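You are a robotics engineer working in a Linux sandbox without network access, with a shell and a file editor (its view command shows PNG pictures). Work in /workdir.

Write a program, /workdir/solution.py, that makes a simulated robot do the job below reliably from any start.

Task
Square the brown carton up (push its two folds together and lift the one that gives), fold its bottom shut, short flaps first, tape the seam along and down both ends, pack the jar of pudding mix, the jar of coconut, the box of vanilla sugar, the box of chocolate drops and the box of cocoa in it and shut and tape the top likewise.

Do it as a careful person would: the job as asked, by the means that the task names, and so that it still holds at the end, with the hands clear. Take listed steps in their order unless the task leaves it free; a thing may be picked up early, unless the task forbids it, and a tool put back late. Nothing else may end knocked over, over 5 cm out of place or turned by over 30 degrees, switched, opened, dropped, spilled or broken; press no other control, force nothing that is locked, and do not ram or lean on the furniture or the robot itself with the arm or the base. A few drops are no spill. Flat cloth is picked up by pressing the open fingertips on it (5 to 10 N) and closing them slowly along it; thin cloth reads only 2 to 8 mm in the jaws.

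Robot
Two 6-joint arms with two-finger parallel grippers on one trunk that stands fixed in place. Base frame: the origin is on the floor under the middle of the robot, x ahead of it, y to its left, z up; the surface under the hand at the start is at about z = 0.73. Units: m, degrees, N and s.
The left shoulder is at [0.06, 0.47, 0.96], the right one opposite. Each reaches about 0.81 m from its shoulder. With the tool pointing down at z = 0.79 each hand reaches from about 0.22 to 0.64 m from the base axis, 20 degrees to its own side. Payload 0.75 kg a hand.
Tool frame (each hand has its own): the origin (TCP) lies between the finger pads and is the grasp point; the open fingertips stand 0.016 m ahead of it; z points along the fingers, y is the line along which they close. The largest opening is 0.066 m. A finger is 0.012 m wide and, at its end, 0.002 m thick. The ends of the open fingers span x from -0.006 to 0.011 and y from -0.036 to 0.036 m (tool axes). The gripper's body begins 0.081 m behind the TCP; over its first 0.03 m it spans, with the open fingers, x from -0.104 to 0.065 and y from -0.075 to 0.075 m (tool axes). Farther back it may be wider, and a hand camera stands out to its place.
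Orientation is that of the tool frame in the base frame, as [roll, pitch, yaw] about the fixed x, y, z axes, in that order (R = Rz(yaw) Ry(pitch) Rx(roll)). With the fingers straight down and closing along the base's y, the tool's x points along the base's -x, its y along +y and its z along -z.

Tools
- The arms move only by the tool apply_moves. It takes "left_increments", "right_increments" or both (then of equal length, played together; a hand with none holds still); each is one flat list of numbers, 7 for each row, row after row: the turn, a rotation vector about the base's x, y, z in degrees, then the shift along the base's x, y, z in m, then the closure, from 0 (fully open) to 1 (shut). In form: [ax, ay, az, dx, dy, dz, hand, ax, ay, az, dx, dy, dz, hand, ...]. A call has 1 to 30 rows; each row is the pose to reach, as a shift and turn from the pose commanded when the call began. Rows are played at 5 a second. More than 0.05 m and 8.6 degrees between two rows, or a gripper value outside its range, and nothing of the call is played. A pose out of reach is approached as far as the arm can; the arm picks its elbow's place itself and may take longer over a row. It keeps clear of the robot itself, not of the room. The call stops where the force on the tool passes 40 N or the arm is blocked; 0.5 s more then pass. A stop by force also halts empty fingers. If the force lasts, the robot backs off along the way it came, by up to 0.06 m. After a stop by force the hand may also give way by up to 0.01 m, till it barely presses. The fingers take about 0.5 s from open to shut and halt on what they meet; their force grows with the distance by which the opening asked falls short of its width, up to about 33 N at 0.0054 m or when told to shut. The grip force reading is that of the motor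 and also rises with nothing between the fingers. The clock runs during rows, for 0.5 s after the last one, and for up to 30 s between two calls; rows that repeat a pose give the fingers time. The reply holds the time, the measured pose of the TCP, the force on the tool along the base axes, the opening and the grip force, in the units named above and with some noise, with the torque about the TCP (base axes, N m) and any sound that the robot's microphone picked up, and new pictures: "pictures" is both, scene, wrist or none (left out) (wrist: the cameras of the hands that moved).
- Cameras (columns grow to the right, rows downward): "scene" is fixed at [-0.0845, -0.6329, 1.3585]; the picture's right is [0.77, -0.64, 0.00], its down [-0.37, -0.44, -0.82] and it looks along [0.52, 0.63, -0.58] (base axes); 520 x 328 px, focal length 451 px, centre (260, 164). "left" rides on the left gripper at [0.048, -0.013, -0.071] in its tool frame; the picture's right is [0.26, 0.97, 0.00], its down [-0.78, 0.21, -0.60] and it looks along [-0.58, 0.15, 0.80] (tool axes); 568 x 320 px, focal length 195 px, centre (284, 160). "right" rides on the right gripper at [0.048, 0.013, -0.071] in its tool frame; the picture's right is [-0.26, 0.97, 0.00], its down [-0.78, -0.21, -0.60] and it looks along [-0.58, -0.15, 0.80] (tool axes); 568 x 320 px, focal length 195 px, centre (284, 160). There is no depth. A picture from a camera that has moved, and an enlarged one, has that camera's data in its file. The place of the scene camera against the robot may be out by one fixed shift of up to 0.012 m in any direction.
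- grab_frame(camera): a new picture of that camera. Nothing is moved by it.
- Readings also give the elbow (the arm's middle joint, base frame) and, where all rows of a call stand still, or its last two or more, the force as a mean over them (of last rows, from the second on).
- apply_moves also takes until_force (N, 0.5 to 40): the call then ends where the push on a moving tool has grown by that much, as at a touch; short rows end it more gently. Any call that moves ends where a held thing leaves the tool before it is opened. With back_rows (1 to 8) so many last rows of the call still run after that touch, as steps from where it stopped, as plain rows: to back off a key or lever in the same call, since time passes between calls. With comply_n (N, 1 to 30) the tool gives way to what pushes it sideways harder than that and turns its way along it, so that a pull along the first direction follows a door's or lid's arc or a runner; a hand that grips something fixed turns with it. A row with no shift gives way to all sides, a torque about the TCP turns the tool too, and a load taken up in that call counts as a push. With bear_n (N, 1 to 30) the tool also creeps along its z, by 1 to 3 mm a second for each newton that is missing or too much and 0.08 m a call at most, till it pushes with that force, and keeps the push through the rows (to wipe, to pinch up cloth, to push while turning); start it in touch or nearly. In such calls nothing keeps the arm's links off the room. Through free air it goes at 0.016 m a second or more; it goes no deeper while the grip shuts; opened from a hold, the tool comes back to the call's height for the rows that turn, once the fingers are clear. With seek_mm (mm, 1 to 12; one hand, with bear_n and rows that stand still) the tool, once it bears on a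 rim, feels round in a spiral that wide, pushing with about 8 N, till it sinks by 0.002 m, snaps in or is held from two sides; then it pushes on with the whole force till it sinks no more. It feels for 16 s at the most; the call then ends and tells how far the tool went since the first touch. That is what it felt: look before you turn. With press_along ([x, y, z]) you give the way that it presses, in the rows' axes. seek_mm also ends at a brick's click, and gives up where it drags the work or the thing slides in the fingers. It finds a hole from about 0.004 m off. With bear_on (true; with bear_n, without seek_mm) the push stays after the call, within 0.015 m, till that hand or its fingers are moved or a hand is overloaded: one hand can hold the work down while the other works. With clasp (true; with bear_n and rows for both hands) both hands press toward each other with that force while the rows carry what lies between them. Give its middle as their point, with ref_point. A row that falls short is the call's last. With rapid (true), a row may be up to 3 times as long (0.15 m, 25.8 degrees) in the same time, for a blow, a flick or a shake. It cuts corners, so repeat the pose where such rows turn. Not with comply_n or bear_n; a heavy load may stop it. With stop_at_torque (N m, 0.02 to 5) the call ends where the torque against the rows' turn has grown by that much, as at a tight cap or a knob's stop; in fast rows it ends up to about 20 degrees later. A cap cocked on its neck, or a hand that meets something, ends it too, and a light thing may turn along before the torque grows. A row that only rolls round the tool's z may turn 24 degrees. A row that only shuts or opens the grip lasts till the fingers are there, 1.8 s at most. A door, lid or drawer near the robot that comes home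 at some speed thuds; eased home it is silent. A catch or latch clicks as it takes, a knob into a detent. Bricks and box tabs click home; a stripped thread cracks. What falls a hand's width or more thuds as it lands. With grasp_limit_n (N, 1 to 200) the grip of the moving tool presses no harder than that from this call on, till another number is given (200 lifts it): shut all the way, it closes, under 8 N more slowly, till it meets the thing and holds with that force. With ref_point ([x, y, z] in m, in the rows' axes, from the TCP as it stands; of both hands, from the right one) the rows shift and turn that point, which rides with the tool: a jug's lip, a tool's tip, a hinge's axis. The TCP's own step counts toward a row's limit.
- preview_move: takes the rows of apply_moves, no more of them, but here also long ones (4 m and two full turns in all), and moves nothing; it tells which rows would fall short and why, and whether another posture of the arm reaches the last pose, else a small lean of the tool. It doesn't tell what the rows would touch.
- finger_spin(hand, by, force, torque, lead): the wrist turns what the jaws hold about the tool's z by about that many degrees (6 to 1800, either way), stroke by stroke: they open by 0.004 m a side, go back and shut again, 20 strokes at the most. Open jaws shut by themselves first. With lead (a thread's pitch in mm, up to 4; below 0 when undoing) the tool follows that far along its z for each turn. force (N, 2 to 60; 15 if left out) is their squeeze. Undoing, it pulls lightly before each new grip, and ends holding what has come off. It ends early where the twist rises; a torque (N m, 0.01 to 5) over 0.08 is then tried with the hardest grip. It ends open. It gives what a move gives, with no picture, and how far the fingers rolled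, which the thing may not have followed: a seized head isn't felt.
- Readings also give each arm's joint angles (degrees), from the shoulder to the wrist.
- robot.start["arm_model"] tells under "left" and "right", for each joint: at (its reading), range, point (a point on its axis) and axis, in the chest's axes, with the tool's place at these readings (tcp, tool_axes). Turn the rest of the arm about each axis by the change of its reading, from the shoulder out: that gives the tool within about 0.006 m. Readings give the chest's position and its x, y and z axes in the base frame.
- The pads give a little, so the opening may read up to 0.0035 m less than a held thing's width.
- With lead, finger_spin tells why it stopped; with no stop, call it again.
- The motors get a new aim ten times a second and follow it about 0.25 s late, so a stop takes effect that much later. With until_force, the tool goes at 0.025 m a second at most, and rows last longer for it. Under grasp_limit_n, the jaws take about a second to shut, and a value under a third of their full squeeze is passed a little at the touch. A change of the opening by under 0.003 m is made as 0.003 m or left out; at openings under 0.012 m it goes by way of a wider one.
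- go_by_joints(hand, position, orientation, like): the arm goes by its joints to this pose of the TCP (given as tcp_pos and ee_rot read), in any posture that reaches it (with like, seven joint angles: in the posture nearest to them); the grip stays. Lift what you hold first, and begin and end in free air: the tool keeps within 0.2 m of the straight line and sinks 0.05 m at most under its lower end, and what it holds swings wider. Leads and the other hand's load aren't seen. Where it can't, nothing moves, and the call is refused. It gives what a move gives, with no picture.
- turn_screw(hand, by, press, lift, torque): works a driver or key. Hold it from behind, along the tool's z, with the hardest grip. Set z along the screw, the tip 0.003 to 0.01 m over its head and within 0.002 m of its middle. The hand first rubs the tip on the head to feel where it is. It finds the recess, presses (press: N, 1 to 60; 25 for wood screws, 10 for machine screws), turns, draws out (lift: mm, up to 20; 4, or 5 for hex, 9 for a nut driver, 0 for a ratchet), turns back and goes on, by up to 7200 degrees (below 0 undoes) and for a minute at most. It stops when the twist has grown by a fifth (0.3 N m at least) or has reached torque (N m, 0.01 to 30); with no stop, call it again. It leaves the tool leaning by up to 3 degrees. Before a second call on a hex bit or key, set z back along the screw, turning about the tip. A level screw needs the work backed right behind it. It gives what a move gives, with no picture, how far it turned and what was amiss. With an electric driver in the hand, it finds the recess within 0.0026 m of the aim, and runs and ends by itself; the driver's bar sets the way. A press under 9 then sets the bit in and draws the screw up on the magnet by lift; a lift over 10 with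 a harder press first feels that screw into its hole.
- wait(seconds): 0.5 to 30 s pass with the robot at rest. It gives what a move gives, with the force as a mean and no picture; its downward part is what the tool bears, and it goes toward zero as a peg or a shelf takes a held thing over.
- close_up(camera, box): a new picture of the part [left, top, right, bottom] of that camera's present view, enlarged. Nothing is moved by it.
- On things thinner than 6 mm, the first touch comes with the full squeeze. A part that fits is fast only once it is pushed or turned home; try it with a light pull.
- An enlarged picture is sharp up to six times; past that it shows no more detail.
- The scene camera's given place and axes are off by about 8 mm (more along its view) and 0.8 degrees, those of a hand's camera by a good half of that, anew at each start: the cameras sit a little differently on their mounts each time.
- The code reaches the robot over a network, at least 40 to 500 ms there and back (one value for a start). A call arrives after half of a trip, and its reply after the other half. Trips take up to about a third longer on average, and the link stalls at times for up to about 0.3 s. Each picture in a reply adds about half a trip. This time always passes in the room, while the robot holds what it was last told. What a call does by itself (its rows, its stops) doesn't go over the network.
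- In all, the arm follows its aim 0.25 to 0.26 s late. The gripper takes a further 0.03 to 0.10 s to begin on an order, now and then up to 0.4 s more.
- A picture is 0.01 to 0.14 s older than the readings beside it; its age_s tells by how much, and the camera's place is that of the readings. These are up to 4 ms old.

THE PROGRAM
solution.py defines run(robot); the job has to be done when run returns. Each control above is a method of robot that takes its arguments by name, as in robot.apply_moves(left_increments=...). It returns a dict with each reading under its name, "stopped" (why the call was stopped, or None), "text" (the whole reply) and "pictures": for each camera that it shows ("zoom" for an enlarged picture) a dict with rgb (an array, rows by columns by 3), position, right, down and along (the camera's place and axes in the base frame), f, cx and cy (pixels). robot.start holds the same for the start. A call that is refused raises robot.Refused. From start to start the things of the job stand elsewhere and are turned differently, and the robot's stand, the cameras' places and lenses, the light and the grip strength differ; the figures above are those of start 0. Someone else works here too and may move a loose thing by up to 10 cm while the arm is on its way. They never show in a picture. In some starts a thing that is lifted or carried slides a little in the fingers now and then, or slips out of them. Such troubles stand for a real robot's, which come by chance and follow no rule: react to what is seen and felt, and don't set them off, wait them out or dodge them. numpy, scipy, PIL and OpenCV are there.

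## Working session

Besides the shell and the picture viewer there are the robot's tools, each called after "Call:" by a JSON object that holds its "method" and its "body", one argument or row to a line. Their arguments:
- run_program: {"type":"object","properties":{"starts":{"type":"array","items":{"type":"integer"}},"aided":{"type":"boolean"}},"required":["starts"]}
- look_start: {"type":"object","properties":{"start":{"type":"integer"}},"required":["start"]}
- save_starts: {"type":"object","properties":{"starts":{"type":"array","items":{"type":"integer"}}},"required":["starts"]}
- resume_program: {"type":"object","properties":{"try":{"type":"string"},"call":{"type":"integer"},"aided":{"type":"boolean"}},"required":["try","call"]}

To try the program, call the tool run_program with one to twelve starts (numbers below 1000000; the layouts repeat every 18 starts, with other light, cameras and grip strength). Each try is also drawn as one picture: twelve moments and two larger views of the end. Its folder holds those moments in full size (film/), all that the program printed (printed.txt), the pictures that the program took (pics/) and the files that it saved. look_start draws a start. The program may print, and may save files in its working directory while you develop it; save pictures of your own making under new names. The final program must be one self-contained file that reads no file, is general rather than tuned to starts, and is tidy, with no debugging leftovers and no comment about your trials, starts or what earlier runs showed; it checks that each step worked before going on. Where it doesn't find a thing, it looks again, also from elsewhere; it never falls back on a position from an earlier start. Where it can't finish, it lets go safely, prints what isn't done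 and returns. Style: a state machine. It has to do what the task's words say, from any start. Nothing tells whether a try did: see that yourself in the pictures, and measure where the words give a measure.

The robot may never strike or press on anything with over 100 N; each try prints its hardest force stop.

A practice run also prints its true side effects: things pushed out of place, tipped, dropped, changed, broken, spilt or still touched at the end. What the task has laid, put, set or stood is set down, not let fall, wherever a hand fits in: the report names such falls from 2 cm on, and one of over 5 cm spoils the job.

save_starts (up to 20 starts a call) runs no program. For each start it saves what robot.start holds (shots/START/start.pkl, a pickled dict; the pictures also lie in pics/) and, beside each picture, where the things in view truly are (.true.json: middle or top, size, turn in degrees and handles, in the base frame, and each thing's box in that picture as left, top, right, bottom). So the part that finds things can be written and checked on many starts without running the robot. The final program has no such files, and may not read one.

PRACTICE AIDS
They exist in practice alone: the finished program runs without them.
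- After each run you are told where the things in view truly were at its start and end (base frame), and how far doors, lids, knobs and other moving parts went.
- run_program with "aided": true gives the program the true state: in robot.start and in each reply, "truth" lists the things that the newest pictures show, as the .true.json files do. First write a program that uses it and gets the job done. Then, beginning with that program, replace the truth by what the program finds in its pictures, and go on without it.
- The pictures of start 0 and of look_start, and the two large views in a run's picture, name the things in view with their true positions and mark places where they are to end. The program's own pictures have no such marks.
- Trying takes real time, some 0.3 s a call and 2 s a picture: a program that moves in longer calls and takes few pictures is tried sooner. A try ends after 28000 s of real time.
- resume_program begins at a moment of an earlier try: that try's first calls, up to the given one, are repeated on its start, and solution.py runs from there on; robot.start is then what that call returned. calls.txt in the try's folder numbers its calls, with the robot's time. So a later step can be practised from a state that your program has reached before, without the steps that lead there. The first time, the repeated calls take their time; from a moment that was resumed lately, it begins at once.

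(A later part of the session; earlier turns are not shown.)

```bash
cd /workdir && sed -n 1,420p src/d_job.py
```

```text
# ---------------------------------------------------------------- the job

WORK_AREA = (0.1, 0.85, -0.85, 0.75)
EMPTY = 0.015  # an opening under which the fingers have lost what they held
ATTEMPTS = 5
# Where each of the goods goes in the carton (along and across its seam), and the hand's yaw, lean and tilt there.
SLOTS = {'jar of pudding mix': (-0.075, 0.032, 143, -28, 0), 'jar of coconut': (-0.067, -0.037, 232, -27, -3),
         'box of vanilla sugar': (-0.007, 0.028, 230, 6, -5), 'box of chocolate drops': (0.057, -0.005, 139, 9, -5),
         'box of cocoa': (0.005, -0.035, 230, -3, 3)}
# Where the job goes on after trouble, if not in the same state.
AFTER_TROUBLE = {'tell_jars': 'clear', 'pry': 'judge_opening', 'squeeze': 'judge_opening', 'stand': 'judge_rest',
                 'tip_over': 'judge_rest', 'hold_shut': 'stow_gun', 'tape': 'stow_gun', 'pack': 'splay', 'retrieve': 'splay'}
STEPS = ('squaring the carton up', 'shutting the bottom', 'taping the bottom', *('packing the ' + name for name in SLOTS),
         'shutting the top', 'taping the top')


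class Grasp(NamedTuple):
    """A way to take a thing: the hand's goal in the thing's frame, and how askew the hand comes at it."""
    hand: str
    goal: Goal
    askew: np.ndarray = np.eye(3)
    cost: float = 0

    def holding(self, p, R, back=0., width=None):
        """The hand's goal when it holds the thing at that pose, or is drawn back from it."""
        axes = R @ self.goal.R
        return Goal(p + R @ self.goal.p - axes[:, 2] * back, axes, self.goal.width if width is None else width)

    def taking(self, place, back=0., width=None):
        pivot, R = self.goal.p + self.goal.R @ FINGERTIP / 2, Rz(place[2])
        return self.holding(on_table(*place[:2]) + R @ (pivot - self.askew @ pivot), R @ self.askew, back, width)

    def righted(self, thing):
        """The same hold on a fallen thing when that stands again, a box on either end; None if the hand can't stand it."""
        upright, spin, shift, _ = thing.fall
        middle = shift + spin[:, 2] * upright.size[2] / 2
        if upright.turns and self.goal.R[:, 2] @ spin[:, 2] > 0:
            spin = Rz(180) @ spin
        p, R = (self.goal.p - middle) @ spin + Z * upright.size[2] / 2, spin.T @ self.goal.R
        lowest = (moved(hand_balls(66), p, R) @ [0, 0, 1, -1]).min()
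        return Grasp(self.hand, Goal(p, R, self.goal.width)) if R[2, 2] < -0.45 and lowest > 0.006 else None


GUN_GRASP = Grasp(RIGHT, Goal(np.array([-0.047, -0.0176, 0.024]), Ry(-53) @ DOWN @ Rz(180), 0.05))
ROLLER, ROLLER_RADIUS = np.array([0.141, -0.05, 0.029]), 0.0125
# The tape on the gun: its roll, and the band from there round the roller.
GUN_TAPE = [drum(0.033, 0.01, 0.053, 0.005, 0.053),
            np.vstack([drum(*ROLLER[:2], ROLLER_RADIUS, 0.005, 0.053), [0.08, 0.02, 0.005], [0.08, 0.02, 0.053]])]


class Roller:
    """Guides the tape gun by its roller: x along the carton's seam, z up from its top."""

    def __init__(self, rig, carton, grasp):
        self.rig, self.axes, self.origin = rig, carton.axes, carton.at(0, 0, carton.hinge + CARD / 2)
        self.grasp, self.trim = grasp, np.zeros(3)
        rig.arm[RIGHT].lever = (ROLLER - grasp.goal.p) @ grasp.goal.R

    def at(self):
        p, R = self.rig.pose(RIGHT)
        return (p + R @ self.rig.arm[RIGHT].lever - self.origin) @ self.axes

    def goal(self, x, z, pitch, push=(0, 0)):
        gun = self.axes @ Rz(180) @ Ry(pitch) @ Rx(90)
        point = self.origin + self.axes @ (self.trim + [x, 0, z])
        return self.grasp.holding(point - gun @ ROLLER, gun, width=0)._replace(push=self.axes @ [push[0], 0, push[1]])

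    def to(self, x, z, pitch, push=(0, 0)):
        """Moves, learns how far the arm trails where it doesn't press, and tells what was heard."""
        self.rig.heard = ''
        self.rig.go({RIGHT: self.goal(x, z, pitch, push)}, step=0.01, spin=3)
        self.trim += 0.6 * np.clip([x, 0, z] - self.at(), -0.01, 0.01) * np.equal([push[0], 0, push[1]], 0)
        note('roll', [x, z], pitch, self.at(), self.trim, np.round(push, 1), self.rig.opening(RIGHT), self.rig.heard, look=False)
        return self.rig.heard

    def lay(self, inward, level, stations, pitch, force):
        """Rolls through stations on a face, and counts how often tape is heard to rip off the roll."""
        places = [(level, station) if inward[0] else (station, level) for station in stations]
        return sum(self.to(*place, pitch, np.multiply(inward, force)).count('rip') for place in places)


class Job:
    """The state machine. Each state is a method that returns the name of the next one."""

    def __init__(self, robot):
        self.rig = Rig(robot)
        self.sight = Sight(self.rig)
        self.goods, self.gun = goods(), tape_gun()
        self.carton = self.unturned = self.gun_home = None
        self.holding, self.tries, self.done, self.views, self.strips = {}, {}, set(), [], 0
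        self.state = self.resume = 'survey'

    def run(self):
        while self.state:
            self.step()

    def step(self):
        state = self.state
        try:
            self.state = getattr(self, state)()
        except Defeat as defeat:
            print(f'giving up: {defeat}')
            self.state = 'finish'
        except Exception as trouble:
            print(f'{state}: {trouble}')
            faulted(trouble)
            if state != 'recover':
                self.resume = AFTER_TROUBLE.get(state, state)
            self.state = 'recover' if self.tried(state) <= ATTEMPTS * (1 + (state in ('clear', 'recover'))) else 'finish'

    def tried(self, name):
        """Counts one more try of something at this stage of the job."""
        stage = name, len(self.done)
        self.tries[stage] = self.tries.get(stage, 0) + 1
        return self.tries[stage]

    def count(self, name, most=ATTEMPTS):
        if self.tried(name) > most:
            raise Defeat(f'{name} has failed {most} times')

    def end(self):
        """The end of the carton that is being shut."""
        return 'bottom' if self.carton.rest == 'bottom up' else 'top'

    def recover(self):
        """Gets both hands clear after trouble, and sets down any of the goods that they hold."""
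        rig, lost = self.rig, {}
        for hand in (RIGHT, LEFT):
            if hand in self.holding and rig.opening(hand) < EMPTY:
                lost[hand] = self.let_go(hand, OPEN)
                lost[hand].place = np.r_[rig.pose(hand)[0][:2], lost[hand].place[2]]
            self.back_off(hand)
        for hand in HANDS:
            rig.anchor(hand)
        for hand, thing in lost.items():
            self.search(thing, hand)
        for hand, (thing, _) in list(self.holding.items()):
            if thing is not self.gun:
                self.put_aside(hand)
        return self.resume

    def back_off(self, hand):
        """Draws a hand out of whatever it is in."""
        rig, arm = self.rig, self.rig.arm[hand]
        if norm(rig.pose(hand)[0] - arm.p) > 0.03:
            arm.adopt(rig.reading)
        if hand not in self.holding and 0.0015 < rig.opening(hand) < 0.01:
            rig.grip(hand, 0.04)
        for stage in range(5):
            if rig.room(hand, arm.q) > (0.015 if stage else 0.05):
                break
            ways = [Z, unit(Z + unit(SHOULDER[hand] - arm.p)), -arm.R[:, 2]]
            if hand not in self.holding and -arm.R[2, 2] < 0.82 and stage == 0:
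                ways.reverse()
            goals = [Goal(arm.p + way * 0.05, arm.R) for way in ways]
            for goal in [goal for goal in goals if margin(joints_for(hand, *goal[:2], arm.q)) > 0][:1]:
                rig.go({hand: goal}, step=0.012)

    def finish(self):
        """Lets go safely, takes the hands clear and tells what is not done."""
        for action in (self.recover, self.retire) if len(self.done) < len(STEPS) else (self.retire,):
            try:
                action()
            except Exception as trouble:
                print(f'finishing: {trouble}')
        undone = [step for step in STEPS if step not in self.done]
        print('Not done: ' + ', '.join(undone) if undone else 'The carton is packed, shut and taped.')

    def retire(self):
        if RIGHT in self.holding and self.holding[RIGHT][0] is self.gun:
            self.stow_gun()
        for hand in HANDS:
            self.stand_by(hand)

    # ------------------------------------------------------------ finding things

    def survey(self):
        """Finds everything on the table, and how far the arms and cameras are out."""
        rig, sight = self.rig, self.sight
        rig.obstacles = {'table top': standing_box(0.5, 0, 0, 0.5, 1, 0.09),
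                         'leaflet': standing_box(0.8, -0.25, 0, 0.22, 0.4, 0.27),
                         'wall': standing_box(0.3, -1, 0, 1, 0.27, 1)}
        for hand in HANDS:
            rig.anchor(hand)
        rig.travel({LEFT: gaze(LEFT, on_table(0.45, 0.3), -10, 65, 0.4),
                    RIGHT: gaze(RIGHT, on_table(0.45, -0.42), 10, 65, 0.4)})
        views = sight.look('scene', *HANDS)
        flat = lying_carton()
        place, = Chart(views, 'brown', 0.005, (0.1, 0.75, -0.7, 0.3)).matches([np.vstack(flat)], range(-48, 49, 4))
        rim = np.array([[x, y, 0.005] for x in np.linspace(-0.125, 0.125, 4) for y in np.linspace(-0.26, 0.11, 5)
                        if abs(x) > 0.12 or abs(y + 0.075) > 0.18])
        extra = {RIGHT: [(0.5, -0.58, -10)], LEFT: [(0.52, 0.08, -45), (0.45, 0.5, 5)]}
        for hand in (RIGHT, LEFT):
            goals = sight.telling_goals(hand, placed([rim], *place[:3])[0], 6)
            for goal in goals + [gaze(hand, on_table(x, y), azimuth, 60, 0.33) for x, y, azimuth in extra[hand]]:
                rig.travel({hand: goal})
                views += sight.look(hand)
        self.carton = Carton('lying', [*sight.calibrate(views, flat, place), 2])
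        self.find_things(views)
        self.choose_places()
        return 'tell_jars'

    def tell_jars(self):
        """The jars are alike but for what is in them: the browner one holds the pudding mix."""
        rig, jars, views = self.rig, self.goods[:2], []
        for jar, swing in itertools.product(jars, (-30, 30)):
            other = rig.arm[RIGHT].balls(rig.arm[RIGHT].q)
            rig.travel({LEFT: self.viewpoint(LEFT, on_table(*jar.place[:2]), 0.2, other, swing, (42, 52, 32))})
            views += self.sight.look(LEFT)
        for jar, own in zip(jars, (views[:2], views[2:])):
            if not self.sees(jar, own[1:]):
                self.search(jar, LEFT)
        note('jars', [brownness(jar, views) * 100 for jar in jars], look=False)
        if brownness(jars[0], views) < brownness(jars[1], views):
            jars[0].place, jars[1].place = jars[1].place, jars[0].place
            rig.obstacles.update({jar.name: jar.box() for jar in jars})
        return 'clear'

    def find_things(self, views):
        x, y = self.carton.origin[:2]
        options = [thing.candidates(views, (0.15, 0.8, y - 0.05, 0.65), 4 if thing.colour == 'yellow' else 1)
                   for thing in self.goods]
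        apart = [fits for fits in itertools.product(*options)
                 if all(norm(a.x[:2] - b.x[:2]) > 0.04 for a, b in itertools.combinations(fits, 2))]
        if not apart:
            raise Trouble('the goods cannot be told apart')
        fits = max(apart, key=lambda fits: sum(found.quality for found in fits))
        fits += (self.gun.candidates(views, (0.15, 0.8, -0.9, y - 0.2), 3)[0],)
        for thing, found in zip(self.goods + [self.gun], fits):
            if found.quality < 0.3:
                raise Trouble(f'the {thing.name} is not to be seen')
            thing.place = found.x
        foot = leaflet().candidates(views, (x + 0.17, 0.95, y - 0.6, y + 0.4), 5)[0].x
        leaning = Rz(foot[2]) @ Ry(LEAFLET_LEAN)
        self.rig.obstacles = {
            'leaflet': Box(on_table(*foot[:2]) + leaning @ [0.05, 0, 0.15], leaning, np.array([0.05, 0.215, 0.16])),
            'wall': standing_box(0.3, self.gun.place[1] - 0.47, 0, 1, 0.3, 1), 'carton': self.carton.box(),
            **{thing.name: thing.box() for thing in self.goods + [self.gun]}}
        self.bare = Chart(views, 'bare', 0, WORK_AREA)

    def choose_places(self):
        """Where the carton is opened, where it is shut and taped, and where it is packed."""
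        bare, behind = self.bare, [self.rig.obstacles['leaflet']]
        ahead, rows = bare.xy[0, :, 0], np.median(bare.share[np.abs(bare.xy[:, 0, 1] + 0.2) < 0.4], axis=0)
        self.edge = ahead[(ahead < 0.34) & (rows < 0.4)].max(initial=0.12)
        y = max(-0.15, self.gun.place[1] + 0.4)

        def free(x, balls):
            return x < 0.405 or box_gap(np.array(balls) + [x, y, TABLE, 0], behind) > 0.015

        far = np.arange(np.clip(self.edge + 0.16, 0.43, 0.47), 0.37, -0.01)
        x = next(x for x in far if free(x, [[0.125, v, 0.005, 0] for v in np.arange(-0.26, 0.12, 0.04)]))
        self.opening_place = np.array([x, y, 0])
        y = -0.13
        far = np.arange(np.clip(self.edge + 0.135, 0.41, 0.455), 0.37, -0.01)
        x = next(x for x in far if free(x, [[0.135, 0.01, 0.01, 0], [0.17, -0.1, 0.16, 0.055]]))
        self.folding_place, self.work_place = np.array([x, y, 105]), np.array([x, y, 150])
        x = np.clip(self.edge + 0.13, 0.37, 0.45)
        self.packing_place = np.array([x, SHOULDER[LEFT][1] - np.sqrt(0.54 ** 2 - (x - SHOULDER[LEFT][0]) ** 2), 140])

    def viewpoint(self, hand, target, distance, other, swing=0, dips=(50, 38, 62, 28, 74)):
        """A goal in free air from which a hand's camera sees a target."""
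        for more, aside, dip in itertools.product((0, 0.06, 0.12, 0.2), (0, 20, -20, 40, -40), dips):
            goal = gaze(hand, target, heading(target - SHOULDER[hand]) + swing + aside, dip, distance + more)
            q = joints_for(hand, goal.p, goal.R)
            if easy(q) and q[2] > 40 and self.rig.room(hand, q, other) > 0.04:
                return goal
        raise Trouble(f'the {hand} hand finds no place to look from')

    def inspect(self):
        """Measures the carton with all three cameras, from other places if need be."""
        rig, self.views = self.rig, []
        for distance, swing, enough in ((0.3, 0, GOOD_FIT), (0.38, 25, 0.5), (0.34, -25, 0.42)):
            box, goals, other = self.carton.box(), {}, None
            for hand in HANDS:
                goals[hand] = self.viewpoint(hand, box.centre, distance + box.half[2] / 2, other, swing)
                other = rig.arm[hand].balls(joints_for(hand, *goals[hand][:2]), OPEN)
            rig.travel(goals)
            self.views += self.sight.look('scene', *HANDS)
            quality = self.carton.measure(self.views, enough)
            if quality < 0.7 and self.unturned and (rival := self.unturned.measure(self.views)) > quality:
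                self.carton, quality = self.unturned, rival
            if quality:
                rig.obstacles['carton'], self.unturned = self.carton.box(), None
                return self.carton
        raise Trouble('the carton cannot be made out')

    def may_be(self, thing, place):
        """Whether a thing can be at a place, for all that is known of the others and of the carton."""
        others = [other.box() for other in self.goods if other.name != thing.name]
        return (self.carton.holds(place) == thing.in_carton
                and box_gap(moved(thing.balls, on_table(*place[:2]), Rz(place[2])), others) > -0.016)

    def sees(self, thing, views):
        """Looks for a thing where it was, then round about."""
        fits = [thing.fit(views, thing.place)]
        if fits[0].quality < 0.6:
            fits += [each for each in thing.candidates(views, around(thing.place, 0.16 + thing.size[0] / 2), 3)
                     if self.may_be(thing, each.x)]
        fits = [each for each in fits if each.quality > (0.3 if norm((each.x - thing.place)[:2]) < 0.008 else 0.5)]
        if fits:
            x, y, yaw = max(fits, key=lambda each: each.quality).x
            turned = wrap(yaw - thing.place[2], len(thing.yaws) * thing.yaws.step) if thing.turns else 0
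            thing.place = np.array([x, y, thing.place[2] + turned])
            self.rig.obstacles[thing.name] = thing.box()
        return bool(fits)

    def search(self, thing, hand):
        """Looks for a thing from farther off and from other sides, and at last in the open carton."""
        rig = self.rig

        def look(target, swing, dips):
            other = rig.arm[OTHER[hand]].balls(rig.arm[OTHER[hand]].q)
            rig.travel({hand: self.viewpoint(hand, on_table(*target[:2]), 0.3, other, swing, dips)})
            return self.sight.look(hand)

        views = self.sight.look('scene') + look(thing.place, 0, (65, 50, 40))
        for swing in (35, -35):
            views += look(thing.place, swing, (65, 50, 40))
            fits = self.landings_seen(thing, views, around(thing.place, 0.25 + thing.size[0] / 2), 0)
            if any(quality > 0.6 for quality, _, _ in fits):
                break
        else:
            if self.carton.rest == 'upright':
                views = [view for swing in (25, -25) for view in look(self.carton.origin, swing, (82, 74))]
                fits += self.landings_seen(thing, views, around(self.carton.origin, 0.15), 2 * CARD)
        found_note(self, thing, views, fits)
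        _, way, place = first(sorted((each for each in fits if each[0] > 0.38), key=lambda each: -each[0]),
                              f'the {thing.name} is not to be seen')
        thing.become(way, place)
        rig.obstacles[thing.name] = thing.box()

    def landings_seen(self, thing, views, area, floor):
        """How well, lying how and where, the views show a thing on a floor of that height."""
        return [(found.quality - 0.08 * (rank > 0), way, found.x)
                for rank, way in enumerate([thing] if thing is self.gun else thing.landings(floor))
                for found in way.candidates(views, area, 7 if floor else 4) + [way.fit(views, thing.place)] if self.may_be(way, found.x)]

    # ------------------------------------------------------------ handling the goods

    def grasps(self, thing, hand, leans=(0, 12, -12, 25, -25, 38, -38), awkward=False):
        """The ways in which a hand can take one of the goods, the best first."""
        length, width, height = thing.size
        lines, tilts = (0, 180), (0,)
        if awkward:
            lines, tilts, leans = lines + (90, 270) * (length < 0.055), (0, 10, -10, 20, -20), leans + (50, -50, 60, -60)
        lines = itertools.product(lines, (0, 12, -12, 24, -24), tilts) if thing.turns else [(a, 0, 0) for a in range(0, 360, 20)]
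        middle = Z * ((height + thing.fall.floor) / 2 - 0.003 if thing.toppled else height - (0.02 if height < 0.05 else 0.024))
        found, deep = [], 0.11 * thing.in_carton
        for (line, skew, tilt), lean in itertools.product(lines, leans):
            R, opening = Rz(line) @ Ry(lean) @ DOWN, min(OPEN, width + 0.022 + (abs(skew) + abs(tilt)) / 2000)
            grasp = Grasp(hand, tips(middle + R[:, 2] * abs(lean) / 6000, R, opening), Rz(line + skew) @ Rx(tilt) @ Rz(-line))
            path = [grasp.taking(thing.place, back) for back in (0.07 + deep, 0.03 + deep / 3, 0)]
            room, spare = self.rig.rate(hand, path + [shifted(path[-1], Z * (0.07 + deep))], ignore=[thing.name])
            if room > (-0.003 if deep else 0.002) and spare > 8:
                q = joints_for(hand, *path[-1][:2])
                cost = (abs(lean) + abs(skew) * 1.5 + abs(tilt) * 2 + abs(q[5]) / 8 + abs(q[3]) / 4
                        + max(0, 25 - spare) * 2 + max(0, 0.014 - room) * 4000 + max(0, 20 - q[4]) + line % 180 * thing.turns / 6)
                found.append(grasp._replace(cost=cost + 100 * (thing.toppled and not grasp.righted(thing))))
        return sorted(found, key=lambda grasp: grasp.cost)

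    def pick(self, thing, choose):
        """Takes a thing by the first grasp that choose() gives, after a last look from just over it."""
        rig, height = self.rig, 0.07 + 0.11 * thing.in_carton
        for _ in range(4):
            grasp, was = first(choose(), f'the {thing.name} cannot be grasped'), thing.place
            hand = grasp.hand
            rig.travel({hand: grasp.taking(was, height, OPEN)}, settle=1)
            if not self.sees(thing, self.sight.look(hand)):
                self.search(thing, hand)
            elif norm(thing.place[:2] - was[:2]) < 0.012 and abs(thing.place[2] - was[2]) < 10:
                break
        else:
            raise Trouble(f'the {thing.name} does not stay where it is')
        rig.go({hand: grasp.taking(thing.place, 0.035)}, step=0.015, settle=1)
        rig.go({hand: grasp.taking(thing.place)}, step=0.012)
        if norm(rig.pose(hand)[0] - rig.arm[hand].p) > 0.012 or abs(rig.grip(hand, 0) - thing.waist) > 0.009:
            rig.grip(hand, OPEN)
            raise Trouble(f'the {thing.name} is not in the fingers')
        off = (rig.pose(hand)[0] - rig.arm[hand].p) @ rig.arm[hand].R * [1, 0, 1]
        note('grip', rig.opening(hand), off, look=False)
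        lift = height + abs(grasp.askew[2, 0]) * thing.size[0] / 2
        grasp = grasp._replace(goal=shifted(grasp.goal, grasp.goal.R @ off))
        del rig.obstacles[thing.name]
        rig.arm[hand].load = moved(thing.balls, -grasp.goal.p @ grasp.goal.R, grasp.goal.R.T)
        self.holding[hand] = thing, grasp
        if thing is self.gun and self.gun_home is None:
            self.gun_home = thing.place
        rig.go(rig.by(hand, Z * lift), step=0.015)
        self.check_hold(hand)
        return grasp

    def check_hold(self, hand):
        if self.rig.opening(hand) < EMPTY:
            raise Trouble(f'the {self.holding[hand][0].name} has slipped from the fingers')

    def let_go(self, hand, width):
        self.rig.arm[hand].load, self.rig.arm[hand].lever = np.zeros((0, 4)), np.zeros(3)
        thing, _ = self.holding.pop(hand)
        self.rig.grip(hand, width)
        return thing

    def in_the_way(self, thing):
        return thing.place[1] < self.packing_place[1] + 0.23 or norm(thing.place[:2] - SHOULDER[LEFT][:2]) > 0.56

    def free_spots(self, thing, hand):
        """Bare spots for a thing: out of the way, or, from the right hand, within the left one's reach."""
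        others = [box for name, box in self.rig.obstacles.items() if name != thing.name]
        spots = []
        for x, y in itertools.product(np.arange(self.edge + 0.05, 0.6, 0.02), np.arange(-0.1, 0.68, 0.02)):
            reach = norm([x, y] - SHOULDER[LEFT][:2])
            suits = (0.27 < reach < 0.52 and y > self.packing_place[1] + 0.26) if hand == LEFT else (
                reach < 0.64 and norm([x, y] - SHOULDER[RIGHT][:2]) < 0.66)
            if suits and not self.carton.holds((x, y)):
                gap = box_gap(np.array([[x, y, TABLE + 0.01, 0.04]]), others)
                if gap > 0.01 and (hand == RIGHT or self.bare.around(x, y, 0.045).mean() > 0.8):
                    spots.append((y * 0.3 + abs(reach - 0.42) * 0.5 + max(0, 0.045 - gap) * 8, x, y))
        return [spot[1:] for spot in sorted(spots)]

    def clear(self):
```

```bash
cd /workdir && cat src/b_rig.py
```

```text
# ---------------------------------------------------------------- moving the arms

# How far each joint trails its aim: by friction, by more friction and by sag for each metre of the
# leverage that the arm's weight has on it, and by giving way to each N m of a push.
FRICTION, MORE_FRICTION = np.array([0.22, 0.42, 0.42, 0.2, 0.28, 0.25]), np.array([0, 0.62, 0.16, 1, 0, 0])
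SAG, GIVE = np.array([0, 1.2, 0.5, 2.5, 1.3, 0]), np.array([0.25, 0.2, 0.2, 0.75, 0.5, 5.5])
FURNITURE = [Box(np.array([0.5, 0, TABLE - 0.25]), np.eye(3), np.array([1, 2, 0.245])),
             Box(np.array([0, 0, 0.6]), np.eye(3), np.array([0.183, 0.615, 0.24]))]


def fell_short(text, rows):
    """Whether the reply to a move tells of a row that was missed widely, or of the last one."""
    misses = re.findall(r'row (\d+): [^;]*; short by ([\d.]+) m and ([\d.]+) deg', text)
    return 'as far as the arm can' in text and not (
        misses and all(int(row) < rows and float(shift) < 0.015 and float(spin) < 6 for row, shift, spin in misses))


class Arm:
    """One arm's plan in true joint angles, and the aim that brings its soft joints there."""

    def __init__(self, hand, reading):
        self.hand = hand
        self.zero = np.zeros(6)       # true joint angles less the read ones
        self.width = OPEN
        self.load = np.zeros((0, 4))  # what it carries, as balls in the tool frame
        self.lever = np.zeros(3)      # where it pushes, in the tool frame
        self.adopt(reading)

    def read_joints(self, reading):
        return np.delete(reading[self.hand + '_joint angles'], 2)

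    def read_pose(self, reading):
        return (np.array(reading[self.hand + '_tcp_pos']),
                Rotation.from_euler('xyz', reading[self.hand + '_ee_rot'], degrees=True).as_matrix())

    def adopt(self, reading):
        """Plan on from where the arm stands."""
        self.sent = self.read_pose(reading)
        self.q = self.read_joints(reading) + self.zero
        self.p, self.R = links(self.hand, self.q)[:2]
        self.way, self.bias, self.push = np.zeros(6), np.zeros(6), np.zeros(3)

    def rezero(self, zero):
        self.q, self.zero = self.q + zero - self.zero, zero
        self.p, self.R = links(self.hand, self.q)[:2]

    def row(self, q):
        """The pose to command, and the closure, for the arm to come to q and exert its push."""
        self.way = np.clip(self.way + (q - self.q) / 0.15, -1, 1)
        self.q, arm = q, links(self.hand, q)
        slopes = jacobian(self.hand, arm)
        torque = np.r_[self.push, np.cross(arm.R @ self.lever, self.push)] @ slopes
        leverage = -slopes[2]
        leverage[1:3] += np.cross([arm.elbow + arm.wrist - 2 * SHOULDER[self.hand], arm.wrist - arm.elbow], -Z) @ arm.axes[1]
        trail = self.way * (FRICTION + MORE_FRICTION * np.abs(leverage)) - SAG * leverage + GIVE * torque
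        aim = links(self.hand, q - self.zero + trail + self.bias)
        return aim.p, aim.R, float(np.clip(1 - self.width / OPEN, 0, 1))

    def balls(self, q, width=None, laden=True):
        body = arm_balls(self.hand, q, self.width if width is None else width)
        return np.vstack([body, moved(self.load, *links(self.hand, q)[:2])]) if laden and len(self.load) else body


class Rig:
    """Both arms, and what they have to keep clear of."""

    def __init__(self, robot):
        self.robot = robot
        self.reading = dict(robot.start)
        self.arm = {hand: Arm(hand, robot.start) for hand in HANDS}
        self.obstacles = {}
        self.heard = ''

    def call(self, control, **arguments):
        try:
            reply = getattr(self.robot, control)(**arguments)
        except self.robot.Refused as refusal:
            raise Trouble(f'{control} was refused: {refusal}')
        self.reading.update(reply)
        self.heard += ' '.join(line for line in reply['text'].split('\n') if line.startswith('heard'))
        return reply

    def wait(self, seconds):
        self.call('wait', seconds=seconds)

    def joints(self, hand):
        return self.arm[hand].read_joints(self.reading) + self.arm[hand].zero

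    def pose(self, hand):
        """Where the tool truly is."""
        arm = self.arm[hand]
        p, R = arm.read_pose(self.reading)
        read, true = links(hand, arm.read_joints(self.reading)), links(hand, self.joints(hand))
        return true.p + p - read.p, true.R @ read.R.T @ R

    def tip(self, hand):
        p, R = self.pose(hand)
        return p + R @ FINGERTIP

    def opening(self, hand):
        return self.reading[hand + '_opening']

    def send(self, rows, **options):
        """Plays rows (hand -> list of pose and closure), cutting up those that are too long."""
        short, at = {hand: [] for hand in rows}, {hand: self.arm[hand].sent for hand in rows}
        for row in zip(*rows.values()):
            steps = {hand: (p - at[hand][0], turn_of(R @ at[hand][1].T), closure)
                     for hand, (p, R, closure) in zip(rows, row)}
            count = int(max(max(norm(shift) / 0.048, norm(spin) / 8.3) for shift, spin, _ in steps.values())) + 1
            for hand, (shift, spin, closure) in steps.items():
                short[hand] += [(at[hand][0] + shift * k / count, turn(spin * k / count) @ at[hand][1], closure)
                                for k in range(1, count + 1)]
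                at[hand] = short[hand][-1][:2]
        for first in range(0, max(map(len, short.values())), 30):
            increments = {}
            for hand, path in short.items():
                arm, part = self.arm[hand], path[first:first + 30]
                increments[hand + '_increments'] = [float(value) for p, R, closure in part for value in
                                                    (*turn_of(R @ arm.sent[1].T), *(p - arm.sent[0]), closure)]
                arm.sent = part[-1][:2]
            reply = self.call('apply_moves', **increments, pictures='none', **options)
            if reply['stopped'] or fell_short(reply['text'], len(part)):
                for hand in rows:
                    self.arm[hand].adopt(reply)
                raise Trouble(reply['stopped'] or 'a pose was out of reach')

    def go(self, *keys, step=0.025, spin=5, rows=1, settle=0, **options):
        """Straight lines through keys (hand -> Goal), at `step` and `spin` a row at most."""
        path = {hand: [] for hand in HANDS if any(hand in key for key in keys)}
        before = {hand: dict(vars(self.arm[hand])) for hand in path}
        for key in keys:
            legs, count = {}, rows
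            for hand in path:
                arm = self.arm[hand]
                goal = key.get(hand, Goal(push=arm.push))
                p, R = arm.p if goal.p is None else goal.p, arm.R if goal.R is None else goal.R
                push = np.zeros(3) if goal.push is None else goal.push
                legs[hand] = arm.p, p - arm.p, arm.R, turn_of(R @ arm.R.T), arm.push, push - arm.push
                arm.p, arm.R, arm.width = p, R, arm.width if goal.width is None else goal.width
                count = max(count, int(np.ceil(max(norm(legs[hand][1]) / step, norm(legs[hand][3]) / spin))))
            for part, (hand, leg) in itertools.product(np.arange(1, count + 1) / count, legs.items()):
                arm, (p, shift, R, roll, push, more) = self.arm[hand], leg
                q = follow(hand, p + shift * part, turn(roll * part) @ R, arm.q)
                if margin(q) < min(0, margin(arm.q) - 0.01):
                    for each in path:
                        vars(self.arm[each]).update(before[each])
                    raise Trouble(f'the {hand} arm cannot follow its path')
                arm.push = push + more * part
                path[hand].append(arm.row(q))
        self.send(path, **options)
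        for _ in range(settle):
            self.settle(*path)

    def settle(self, *hands):
        """Takes up what the joints have fallen short by; for hands that touch nothing."""
        hands = [hand for hand in hands if norm(self.pose(hand)[0] - self.arm[hand].p) > 0.0012]
        for hand in hands:
            arm = self.arm[hand]
            short = np.clip(arm.q - self.joints(hand), -2, 2)
            arm.bias = arm.bias + short * 0.6
            arm.way = np.clip(arm.way + np.where(np.abs(short) > 0.15, np.sign(short), 0), -1, 1)
        if hands:
            self.send({hand: [self.arm[hand].row(self.arm[hand].q)] for hand in hands})

    def by(self, hand, shift, width=None):
        return {hand: Goal(self.arm[hand].p + shift, width=width)}

    def grip(self, hand, width, **options):
        self.go({hand: Goal(width=width, push=self.arm[hand].push)}, rows=3, **options)
        return self.opening(hand)

    def anchor(self, hand):
        """At the start and after a stop the motors' aim is not the measured pose; this ties the two."""
        arm = self.arm[hand]
        q = arm.q - arm.zero
        aim = links(hand, q)
        self.call('go_by_joints', hand=hand, position=aim.p.tolist(), like=np.insert(q, 2, 0).tolist(),
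                  orientation=Rotation.from_matrix(aim.R).as_euler('xyz', degrees=True).tolist())
        arm.adopt(self.reading)
        arm.sent = aim.p, aim.R

    def room(self, hand, q, other=None, width=None, ignore=()):
        """How near the arm at q comes to an obstacle or to the balls of the other arm."""
        balls = self.arm[hand].balls(q, width, 'load' not in ignore)
        gap = box_gap(balls, FURNITURE + [box for name, box in self.obstacles.items() if name not in ignore])
        return gap if other is None else min(gap, ball_gap(balls[::2], other[::2]) - 0.01)

    def route(self, hand, goal, other):
        """A free way in joint space to the joint angles `goal`, with two bends at most."""
        start, dice = self.arm[hand].q, np.random.default_rng(0)
        ends = [(links(hand, q).p, self.room(hand, q, other) - 0.003) for q in (start, goal)]

        def free(a, b):
            count = int(np.abs((b - a) / [4, 4, 4, 8, 8, 10]).max()) + 1
            for part in (dice.permutation(count) + 0.5) / count:
                q = a + (b - a) * part
                at = links(hand, q).p
                if self.room(hand, q, other) < min(0.03, *(gap + 0.2 * norm(at - p) for p, gap in ends)):
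                    return False
            return True

        ways = [[start, goal]]
        for i in range(500):
            bend = dice.normal(size=6) * [15, 15, 20, 20, 20, 20] * (0.3 + i / 300) - [0, 12, 0, 0, 0, 0]
            parts = [dice.uniform(0.1, 0.9)] if i % 2 else [0.1, 0.9]
            via = [start + (goal - start) * part + bend for part in parts]
            if all(margin(q) > 5 and q[4] > 10 for q in via):
                ways.append([start, *via, goal])
        for way in sorted(ways, key=lambda way: np.abs(np.diff(way, axis=0) * [2, 2, 2, 1, 1, 1]).max(1).sum()):
            if all(free(a, b) for a, b in zip(way, way[1:])):
                return self.paced(hand, way)
        raise Trouble(f'the {hand} arm finds no free way')

    def paced(self, hand, way):
        """The joint angles of each row along a way."""
        path, pace = [], 0.7 if len(self.arm[hand].load) else 1
        for a, b in zip(way, way[1:]):
            poses = [links(hand, a + (b - a) * part) for part in np.linspace(0, 1, 6)]
            most = max(max(norm(m.p - n.p) / 0.04, norm(turn_of(m.R @ n.R.T)) / 7.8) for m, n in zip(poses, poses[1:]))
            count = int(max(5 * most, np.abs(b - a).max() / 13) / pace) + 1
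            path += [a + (b - a) * k / count for k in range(1, count + 1)]
        return path

    def travel(self, goals, settle=0):
        """Takes hands (hand -> Goal) through free air, both at once where that is safe."""
        ends = {hand: joints_for(hand, goal.p, goal.R) for hand, goal in goals.items()}
        for hand, goal in goals.items():
            if margin(ends[hand]) < 0:
                raise Trouble(f'the {hand} arm cannot reach its goal')
            arm = self.arm[hand]
            arm.width, arm.bias, arm.push = arm.width if goal.width is None else goal.width, np.zeros(6), np.zeros(3)
        at = {hand: self.arm[hand].balls(self.arm[hand].q) for hand in HANDS}
        order = sorted(goals, key=lambda hand: -ball_gap(self.arm[hand].balls(ends[hand]), at[OTHER[hand]]))
        paths = {}
        for hand in order:
            paths[hand] = self.route(hand, ends[hand], at[OTHER[hand]])
            at[hand] = self.arm[hand].balls(ends[hand])
        if len(order) == 2:
            first, second = order
            for lag in range(0, len(paths[first]) + 4, 4):
                late = [self.arm[second].q] * lag + paths[second]
                pairs = zip(paths[first][1::2], (late + late[-1:] * len(paths[first]))[1::2])
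                if all(ball_gap(self.arm[first].balls(a)[::2], self.arm[second].balls(b)[::2]) > 0.05 for a, b in pairs):
                    break
            paths[second] = late
        count = max(map(len, paths.values()))
        rows = {hand: [self.arm[hand].row(q) for q in (path + path[-1:] * count)[:count]] for hand, path in paths.items()}
        for hand in goals:
            self.arm[hand].p, self.arm[hand].R = links(hand, ends[hand])[:2]
        self.send(rows)
        for hand in goals:
            if np.abs(self.joints(hand) - ends[hand]).max() > 8:
                self.arm[hand].adopt(self.reading)
                raise Trouble(f'the {hand} arm ended in another posture')
        for _ in range(settle):
            self.settle(*goals)

    def rate(self, hand, goals, ignore=(), other=None):
        """The least room (m) along a path of goals, and its least margin (degrees) to a joint's end or a straight wrist."""
        q, room, spare = None, np.inf, np.inf
        for goal in goals:
            last, q = q, joints_for(hand, goal.p, goal.R, q)
            if margin(q) < 0 or (last is not None and np.abs(q - last)[3] > 70):
                return -1., -99.
            room, spare = min(room, self.room(hand, q, other, goal.width, ignore)), min(spare, margin(q), abs(q[4]))
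        return room, spare

    def best(self, plans, roomy=0.02, ample=25):
        """Of plans (hand, path, cost) at the carton, the hand and path with the most room and margin for the cost."""
        rated = []
        for hand, path, cost in plans:
            room, spare = self.rate(hand, path, ignore=['carton'])
            if room > -0.01:
                rated.append((cost - min(room, roomy) * 1000 - min(spare, ample), hand, path))
        best = first(sorted(rated, key=lambda plan: plan[0]), 'no hand has room to work at the carton')
        note('best', -best[0], best[1], plans[[path is best[2] for _, path, _ in plans].index(True)][2], look=False)
        return best[1:]
```

```bash
cd /workdir && sed -n 420,760p src/d_job.py
```

```text
    def clear(self):
        """Puts one of the goods aside that stand where the carton is to be worked on."""
        waiting = [thing for thing in self.goods if self.in_the_way(thing)]
        if not waiting:
            return 'position'
        waiting.sort(key=lambda thing: norm(thing.place[:2] - SHOULDER[LEFT][:2]))
        if not self.move_aside(waiting):
            self.draw_nearer(waiting[0])
        return 'clear'

    def move_aside(self, things):
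        """Moves the first of the things that can be grasped; False if none can."""
        for awkward, hand, thing in itertools.product((False, True), HANDS, things):
            if self.grasps(thing, hand, awkward=awkward):
                self.stand_by(OTHER[hand])
                self.pick(thing, lambda: self.grasps(thing, hand) or self.grasps(thing, hand, awkward=True))
                self.put_aside(hand)
                return True
        return False

    def draw_nearer(self, thing):
        """Slides a thing over the table, under two fingertips."""
        rig, plans = self.rig, []
        self.count('drawing nearer')
        self.search(thing, LEFT)
        top = on_table(*thing.place[:2]) + Z * thing.size[2]
        for hand, dip, aside, roll in itertools.product(HANDS, (65, 55, 45, 35), range(-60, 61, 20), (0, 180)):
            R = tool(heading(top - SHOULDER[hand]), dip, roll)
            way = Rz(heading(SHOULDER[hand] - top) + aside) @ X
            path = [tips(top + way * (far - 0.006) + Z * z, R, 0.02, -Z * force) for far, z, force in
                    ((0, 0.05, 0), (0, 0.015, 0), (0, 0, 4), (0.04, 0, 4), (0.08, 0, 4), (0.08, 0.05, 0))]
            room, spare = rig.rate(hand, path, ignore=[thing.name])
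            track = np.vstack([moved(thing.balls, top * [1, 1, 0] + Z * TABLE + way * far, Rz(thing.place[2])) for far in (0.04, 0.08)])
            room = min(room, box_gap(track, [box for name, box in rig.obstacles.items() if name != thing.name]))
            plans.append((min(room, 0.015) * 2000 + min(spare, 15) + dip / 10 - abs(aside) / 10 + 5 * (hand == LEFT), hand, way, path))
        _, hand, way, path = max(plans, key=lambda plan: plan[0])
        self.stand_by(OTHER[hand])
        rig.travel({hand: path[0]}, settle=1)
        rig.go(*[{hand: goal} for goal in path[1:]], step=0.008)
        thing.place = thing.place + way * 0.08
        self.search(thing, hand)

    def put_aside(self, hand):
        """Sets what a hand holds down on a free spot: upright if it can, else so that it can be righted next time."""
        rig, (thing, grasp) = self.rig, self.holding[hand]
        if thing.fall:
            upright, spin, _, floor = thing.fall
            righted = grasp.righted(thing)
            thing.become(upright if righted else upright.lying(spin, 0), thing.place)
            grasp = righted or grasp._replace(goal=shifted(grasp.goal, -Z * floor))
            self.holding[hand] = thing, grasp
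        held = heading(rig.arm[hand].R[:, 1]) - heading(grasp.goal.R[:, 1]) - heading(rig.arm[hand].p - SHOULDER[hand])
        options = itertools.product(self.free_spots(thing, hand), sorted(range(-150, 181, 30), key=abs))
        for (x, y), more in sorted(options, key=lambda option: abs(option[1]) > 60):
            yaw = heading([x, y] - SHOULDER[hand][:2]) + (90 if thing.toppled else held) + more
            down = grasp.holding(on_table(x, y), Rz(yaw), width=0)
            away = grasp.holding(on_table(x, y), Rz(yaw), 0.07)
            room, spare = rig.rate(hand, [shifted(down, Z * 0.06), shifted(down, Z * 0.015)._replace(width=OPEN), away])
            if room > 0.012 and spare > 12:
                break
        else:
            raise Trouble(f'there is no room for the {thing.name}')
        rig.travel({hand: shifted(down, Z * 0.06)}, settle=1)
        self.check_hold(hand)
        rig.go({hand: shifted(down, Z * 0.01)}, step=0.015)
        rig.go({hand: shifted(down, -Z * 0.002)}, step=0.006)
        thing.place = np.array([x, y, yaw])
        rig.obstacles[thing.name] = thing.box()
        self.let_go(hand, grasp.goal.width)
        rig.go({hand: away}, step=0.02)

    def stand_by(self, hand):
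        """Takes a hand back to its own side."""
        p = SHOULDER[hand] + [0.28, 0.03 * MIRROR[hand], 0.03]
        if norm(self.rig.arm[hand].p - p) > 0.16:
            self.rig.travel({hand: Goal(p, tool(0, 80))})

    # ------------------------------------------------------------ squaring the carton up

    def position(self):
        """Slides the flat carton, under two fingertips, to where both hands have room."""
        rig, carton = self.rig, self.inspect()
        error = self.opening_place - carton.numbers[:3]
        if norm(error[:2]) < 0.015 and abs(error[2]) < 4:
            return 'pry'
        self.count('sliding the carton', 9)
        self.stand_by(LEFT)

        detour = max(0, 0.003 * abs(error[2]) - norm(error[:2]) / 2)

        def press(part, height, force=0):
            """The carton turns with the fingers only while it slides, so a short way is made longer."""
            x, y, yaw = carton.numbers[:3] + error * part + Y * detour * (1 - abs(2 * part - 1))
            return {RIGHT: tips(on_table(x, y) + Rz(yaw) @ [0, -0.09, height], Rz(yaw) @ DOWN, OPEN, -Z * force)}

        rig.travel(press(0, 0.04), settle=1)
        for height in (0.012, 0.008, 0.004, 0):
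            rig.go(press(0, height), step=0.008)
            top = rig.tip(RIGHT)[2] - TABLE
            if top > height + 0.0035:
                break
        rig.go(*[press(part, top, 12) for part in (0, 0.25, 0.5, 0.75, 1)], step=0.006, spin=2)
        note('slid', top, look=False)
        rig.go(press(1, 0.02), press(1, 0.07))
        carton.numbers[:3] = self.opening_place
        rig.obstacles['carton'] = carton.box()
        return 'position'

    def pry(self):
        """One fingertip pins the lower layer by the strip of flap that it shows; another lifts the right fold."""
        rig, carton = self.rig, self.carton
        at, v = carton.at, carton.axes[:, 1]
        lifting = frame(v * cos(52) - Z * sin(52), v)

        def pin(x, z, force=0):
            return {LEFT: tips(at(x, -0.005, z) + pinning[:, 0] * 0.005, pinning, 0, -Z * force)}

        def wedge(y, z):
            return {RIGHT: finger(at(-0.11, y, z), lifting)}

        def lift(angle, under=0.018):
            return wedge(-0.11 - WIDTH * cos(angle) + under, WIDTH * sin(angle) - 0.008)

        for dip, lean, most in ((48, 6, 47), (52, 7, 46), (56, 8, 44)):
            pinning = Rz(22) @ frame(-v * cos(dip) - Z * sin(dip), v) @ Ry(-lean)
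            if rig.rate(LEFT, [pin(-0.134, z)[LEFT] for z in (0.05, 0)])[1] > 10:
                break
        rig.travel({**pin(-0.134, 0.05), **wedge(-0.277, 0.05)})
        rig.go({**pin(-0.134, 0.012), **wedge(-0.277, 0.012)}, settle=1)
        rig.go({**pin(-0.134, -0.003), **wedge(-0.277, -0.002)}, step=0.005)
        table, ground = rig.tip(LEFT)[2] - TABLE, (rig.tip(RIGHT) - lifting[:, 1] * OPEN / 2)[2] - TABLE
        rig.go(pin(-0.133, table + 0.011), pin(-0.13, table + 0.006), step=0.004, settle=3)
        note('over', (rig.tip(LEFT) - pinning[:, 0] * 0.005 - carton.origin) @ carton.axes - Z * table, ground, look=False)
        strip = -0.1195 + 0.0015 * self.tries.get(('prying', 0), 0)
        rig.go({**pin(strip, table + 0.006), **wedge(-0.277, ground - 0.001)}, step=0.004)
        rig.go(pin(strip - 0.0005, table + 0.003, 20), rows=3)
        note('pin', (rig.tip(LEFT) - pinning[:, 0] * 0.005 - carton.origin) @ carton.axes - Z * table)
        if rig.tip(LEFT)[2] < TABLE + table + 0.006:
            rig.go(wedge(-0.252, ground), lift(10, 0.012), lift(20), lift(30), lift(40), lift(most, 0.014), step=0.006)
            note('lifted')
            rig.wait(4)
            rig.go(lift(40, 0.01), lift(30, 0), lift(22, -0.025), step=0.01)
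        rig.go(wedge(-0.29, 0.1), step=0.02)
        rig.go(pin(-0.128, 0.012), pin(-0.14, 0.06), step=0.012)
        carton.numbers[3] = 12
        rig.obstacles['carton'] = carton.box()
        return 'judge_opening'

    def judge_opening(self):
        """Goes on when the carton is square, or, after three squeezes, so nearly that its flaps will square it."""
        opened = self.inspect().numbers[3]
        if opened > (85 if self.tries.get(('squeezing', 0), 0) < 3 else 78):
            self.done.add('squaring the carton up')
            return 'stand'
        self.count('prying' if opened < 7 else 'squeezing')
        return 'position' if opened < 7 else 'squeeze'

    def squeeze(self):
        """Pushes the two folds together, on past square, and holds them there, since they spring back."""
        rig, carton = self.rig, self.carton
        opened, v = carton.numbers[3], carton.axes[:, 1]

        def stop(y, z):
            return {LEFT: tips(carton.at(0, y, z), frame(-v * cos(52) - Z * sin(52), v))}

        def astride(angle, inward=0., lower=0.):
            y = -0.11 - WIDTH * cos(angle) - CARD * sin(angle) + 0.02 / np.tan(np.radians(max(angle, 72)))
            return {RIGHT: finger(carton.at(0, y + inward, WIDTH * sin(angle) - 0.013 - lower),
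                                  frame(v * cos(72) - Z * sin(72), v))}

        def both(angle):
            return {**stop(*np.array([0.111, -0.003]) + np.multiply([0.06, 0.04], np.interp(angle, [92, 110], [0, 1]))),
                    **astride(angle, np.interp(angle, [15, 30, 90, 110], [0.005, 0.012, 0.006, 0]),
                              np.interp(angle, [60, 90], [0, 0.014]))}

        rig.travel({**stop(0.13, 0.06), **astride(opened, -0.022, -0.06)}, settle=1)
        rig.go({**stop(0.125, 0.002), **astride(opened, -0.022)}, step=0.015)
        rig.go(both(opened), step=0.006)
        rig.go(*map(both, np.arange(opened + 3, 122, 3)))
        for angle in range(123, 136, 2):
            rig.go(both(angle))
            note('bend', angle, rig.tip(RIGHT)[2] - TABLE)
            if norm(rig.reading['right_wrist_force']) > 29 or rig.pose(RIGHT)[0][2] > rig.arm[RIGHT].p[2] + 0.0115:
                break
        rig.wait(24)
        rig.go(*[astride(angle, 0, 0.005) for angle in range(131, 85, -4)], astride(80, 0, -0.01), astride(78, 0, -0.05))
        carton.numbers[3] = 91
        rig.obstacles['carton'] = carton.box()
        return 'judge_opening'

    def stand(self):
        """Takes the lying carton by the upper flap of its open end, and stands it with that end up."""
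        rig, carton = self.rig, self.carton
        if carton.rest == 'lying':
            stood, across, foot = Carton('bottom up', [*self.folding_place, 0, 0, 0, 0, 0]), 90, 0.1255
            crease = np.array([-0.0505, -WIDTH * cos(carton.numbers[3]), WIDTH + 1.5 * CARD])
        else:
            stood, across, foot = Carton('upright', [*self.packing_place, 0, 0, 0, 0, 0]), 180, 0.0525
            crease = np.array([-0.047, 0, LENGTH + 1.5 * CARD])
        middle = (crease + Z * CARD / 2) * [0, 0.5, 0.5]

        def carry(tilt, width=0., back=0., lift=None):
            axes = Rz(carton.yaw + wrap(stood.yaw - across - carton.yaw) * tilt / 90) @ Ry(tilt)
            flap, start = Ry(np.interp(tilt, [0, 30], [bend, 0])), carton.at(*middle)
            centre = start + (stood.origin - start) * tilt / 90
            lift = np.interp(tilt, [0, 45, 75, 90], [0.012, 0.04, 0.04, 0.02]) if lift is None else lift
            centre[2] = TABLE + foot * sin(tilt) + middle[2] * cos(tilt) + lift
            R = flap @ frame(Rz(azimuth) @ X, side)
            return tips(centre + axes @ (crease - middle + flap @ [-0.04, 0, 0] - R[:, 2] * back), axes @ R, width)

        plans = []
        for hand, azimuth, side, bend in itertools.product(HANDS, range(-30, 31, 15), (-Z, Z), (8, 18)):
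            below = -0.04 * sin(bend)
            path = ([carry(0, 0.058, 0.055, below + 0.03), carry(0, 0.058, 0.055, below), carry(0, 0.058, 0, 0)]
                    + [carry(tilt) for tilt in range(5, 91, 5)] + [carry(90, lift=-0.001), carry(90, 0.04, 0.045, 0)])
            plans.append((hand, path, abs(azimuth) / 10 + bend / 10))
        hand, path = rig.best(plans, roomy=0.015)
        keys = [{hand: goal} for goal in path]
        self.stand_by(OTHER[hand])
        rig.travel(keys[0])
        rig.go(keys[1], settle=1)
        rig.go(keys[2], step=0.015)
        self.pinch(hand)
        self.turning_into(stood)
        rig.go(*keys[3:-2])
        note('hanging')
        rig.go(keys[-2], step=0.005)
        rig.grip(hand, 0.04)
        rig.go(keys[-1], step=0.015)
        return 'judge_rest'

    def pinch(self, hand):
        if not 0.0012 < self.rig.grip(hand, 0) < 0.01:
            raise Trouble(f'the {hand} hand has not got the flap')

    def turning_into(self, carton):
        self.carton, self.unturned = carton, self.carton
        self.rig.obstacles['carton'] = carton.box()

    def judge_rest(self):
        """Tells whether the carton has been turned or rests as before, and what comes next."""
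        rest = self.inspect().rest
        self.count(f'turning the carton from {rest}')
        if rest == 'bottom up':
            return 'tip_over' if 'taping the bottom' in self.done else 'fold_shorts'
        return {'lying': 'judge_opening', 'on its side': 'stand', 'upright': 'splay'}[rest]

    # ------------------------------------------------------------ shutting an end

    def shift(self, place):
        """Takes the standing carton to a place by one of its long flaps; False if it is there already."""
        rig, carton = self.rig, self.inspect()
        error = place - carton.numbers[:3]
        if norm(error[:2]) < 0.018 and abs(error[2]) < 6:
            return False
        self.count('shifting the carton', 8)

        def carry(part, lift, width=0., back=0.):
            there = Carton(carton.rest, [*(carton.numbers[:3] + error * part), *carton.numbers[3:]])
            R = there.axes @ Rx(carton.angle(out) * out[1]) @ Ry(lean) @ Rz(roll) @ DOWN
            return tips(there.on_flap(out, carton.angle(out), 0.04) + Z * lift - R[:, 2] * back, R, width)

        plans = []
        for hand, out, roll, lean in itertools.product(HANDS, (Y, -Y), (0, 180), (0, 15, -15, 30, -30)):
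            path = ([carry(0, 0, 0.05, 0.055), carry(0, 0, 0.05)] + [carry(part, 0.006) for part in np.linspace(0, 1, 6)]
                    + [carry(1, -0.002), carry(1, 0, 0.045, 0.055)])
            plans.append((hand, path, abs(lean) / 5))
        hand, path = rig.best(plans)
        self.stand_by(OTHER[hand])
        rig.travel({hand: path[0]}, settle=1)
        rig.go({hand: path[1]}, step=0.015)
        self.pinch(hand)
        rig.go(*[{hand: goal} for goal in path[2:-1]], step=0.012, spin=4)
        rig.grip(hand, 0.045)
        rig.go({hand: path[-1]}, step=0.02)
        carton.numbers[:3] = place
        rig.obstacles['carton'] = carton.box()
        return True

    def fold_shorts(self):
        """Creases both short flaps well past level, so that they spring back to just over it."""
        if self.shift(self.folding_place):
            return 'fold_shorts'
        rig, carton = self.rig, self.carton
        most = 130 if carton.rest == 'bottom up' else 112

        def press(angle, force=0, rise=0.):
            goals = {}
            for hand, out, roll in ((LEFT, X, -45), (RIGHT, -X, 45)):
                R = tool(heading(carton.axes @ -out), np.interp(angle, [0, 130], [50, 65]), roll)
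                goals[hand] = tips(carton.on_flap(out, angle, 0.052, 0.004) + Z * rise, R, 0,
                                   -force * carton.flap_axes(out, angle)[1])
            return goals

        rig.travel(press(-28, 0, 0.05))
        rig.go(press(-28), settle=1)
        rig.go(*[press(angle, np.interp(angle, [0, 25], [0, 5])) for angle in np.linspace(-20, most, 19)])
        note('creased')
        rig.wait(12)
        rig.go(*[press(angle) for angle in (most - 10, 100, 85, 70, 55)], press(40, 0, 0.04))
        note('rest')
        carton.numbers[4:6] = most * 0.6
        return 'fold_longs'

    def fold_longs(self):
        """The right hand keeps both short flaps down till the first long flap lies over them."""
        if self.shift(self.work_place):
            return 'fold_longs'
        rig, carton = self.rig, self.carton
        if min(carton.numbers[6:]) > 30:
            return 'fetch_gun'
        if min(carton.numbers[4:6]) < 52:
            self.count('folding the short flaps')
            return 'fold_shorts'
        t, n, _ = carton.axes.T
        rest = 78 if carton.rest == 'bottom up' else 68
        depth = (LENGTH / 2 - FLAP * sin(rest) - 0.0308) / FINGER_TAPER

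        def between(angle, width=None, rise=0., force=0):
            """The right fingers wedged between the edges of the short flaps."""
            wedged = 2 * (LENGTH / 2 - FLAP * sin(angle) - FINGER_TAPER * depth + 0.0022)
            point = carton.at(0, 0.042, carton.hinge - CARD + FLAP * cos(angle) - depth + rise)
            return {RIGHT: tips(point, carton.axes @ Rz(87) @ DOWN, width or wedged, -Z * force)}

        def bent(out, angle):
            return np.clip((angle - carton.angle(out)) / 40, 0, 1)

        def far(angle, width=OPEN, against=0, force=8):
            """One left finger on the far flap; when that is down, the other one lies against the wall."""
            push = n * against - carton.flap_axes(-Y, angle)[1] * force * bent(-Y, angle)
            point = carton.on_flap(-Y, angle, np.interp(angle, [50, 90], [0.057, 0.047]), 0.004) + t * 0.04
            return {LEFT: finger(point, tool(carton.yaw + 145, 46, -28), width, push)}

        def near(angle, force=7):
            push = -carton.flap_axes(Y, angle)[1] * force * bent(Y, angle)
            return {RIGHT: tips(carton.on_flap(Y, angle, 0.058, 0.004) + t * 0.025, tool(carton.yaw - 90, 50), 0, push)}

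        rig.travel({**between(rest, 0.04, 0.085), LEFT: shifted(far(carton.angle(-Y) - 15)[LEFT], -n * 0.025)})
        rig.go(between(rest, 0.04, 0.025), settle=1)
        rig.go(between(rest, 0.04), step=0.01, settle=1)
        rig.go(between(rest), rows=3)
```

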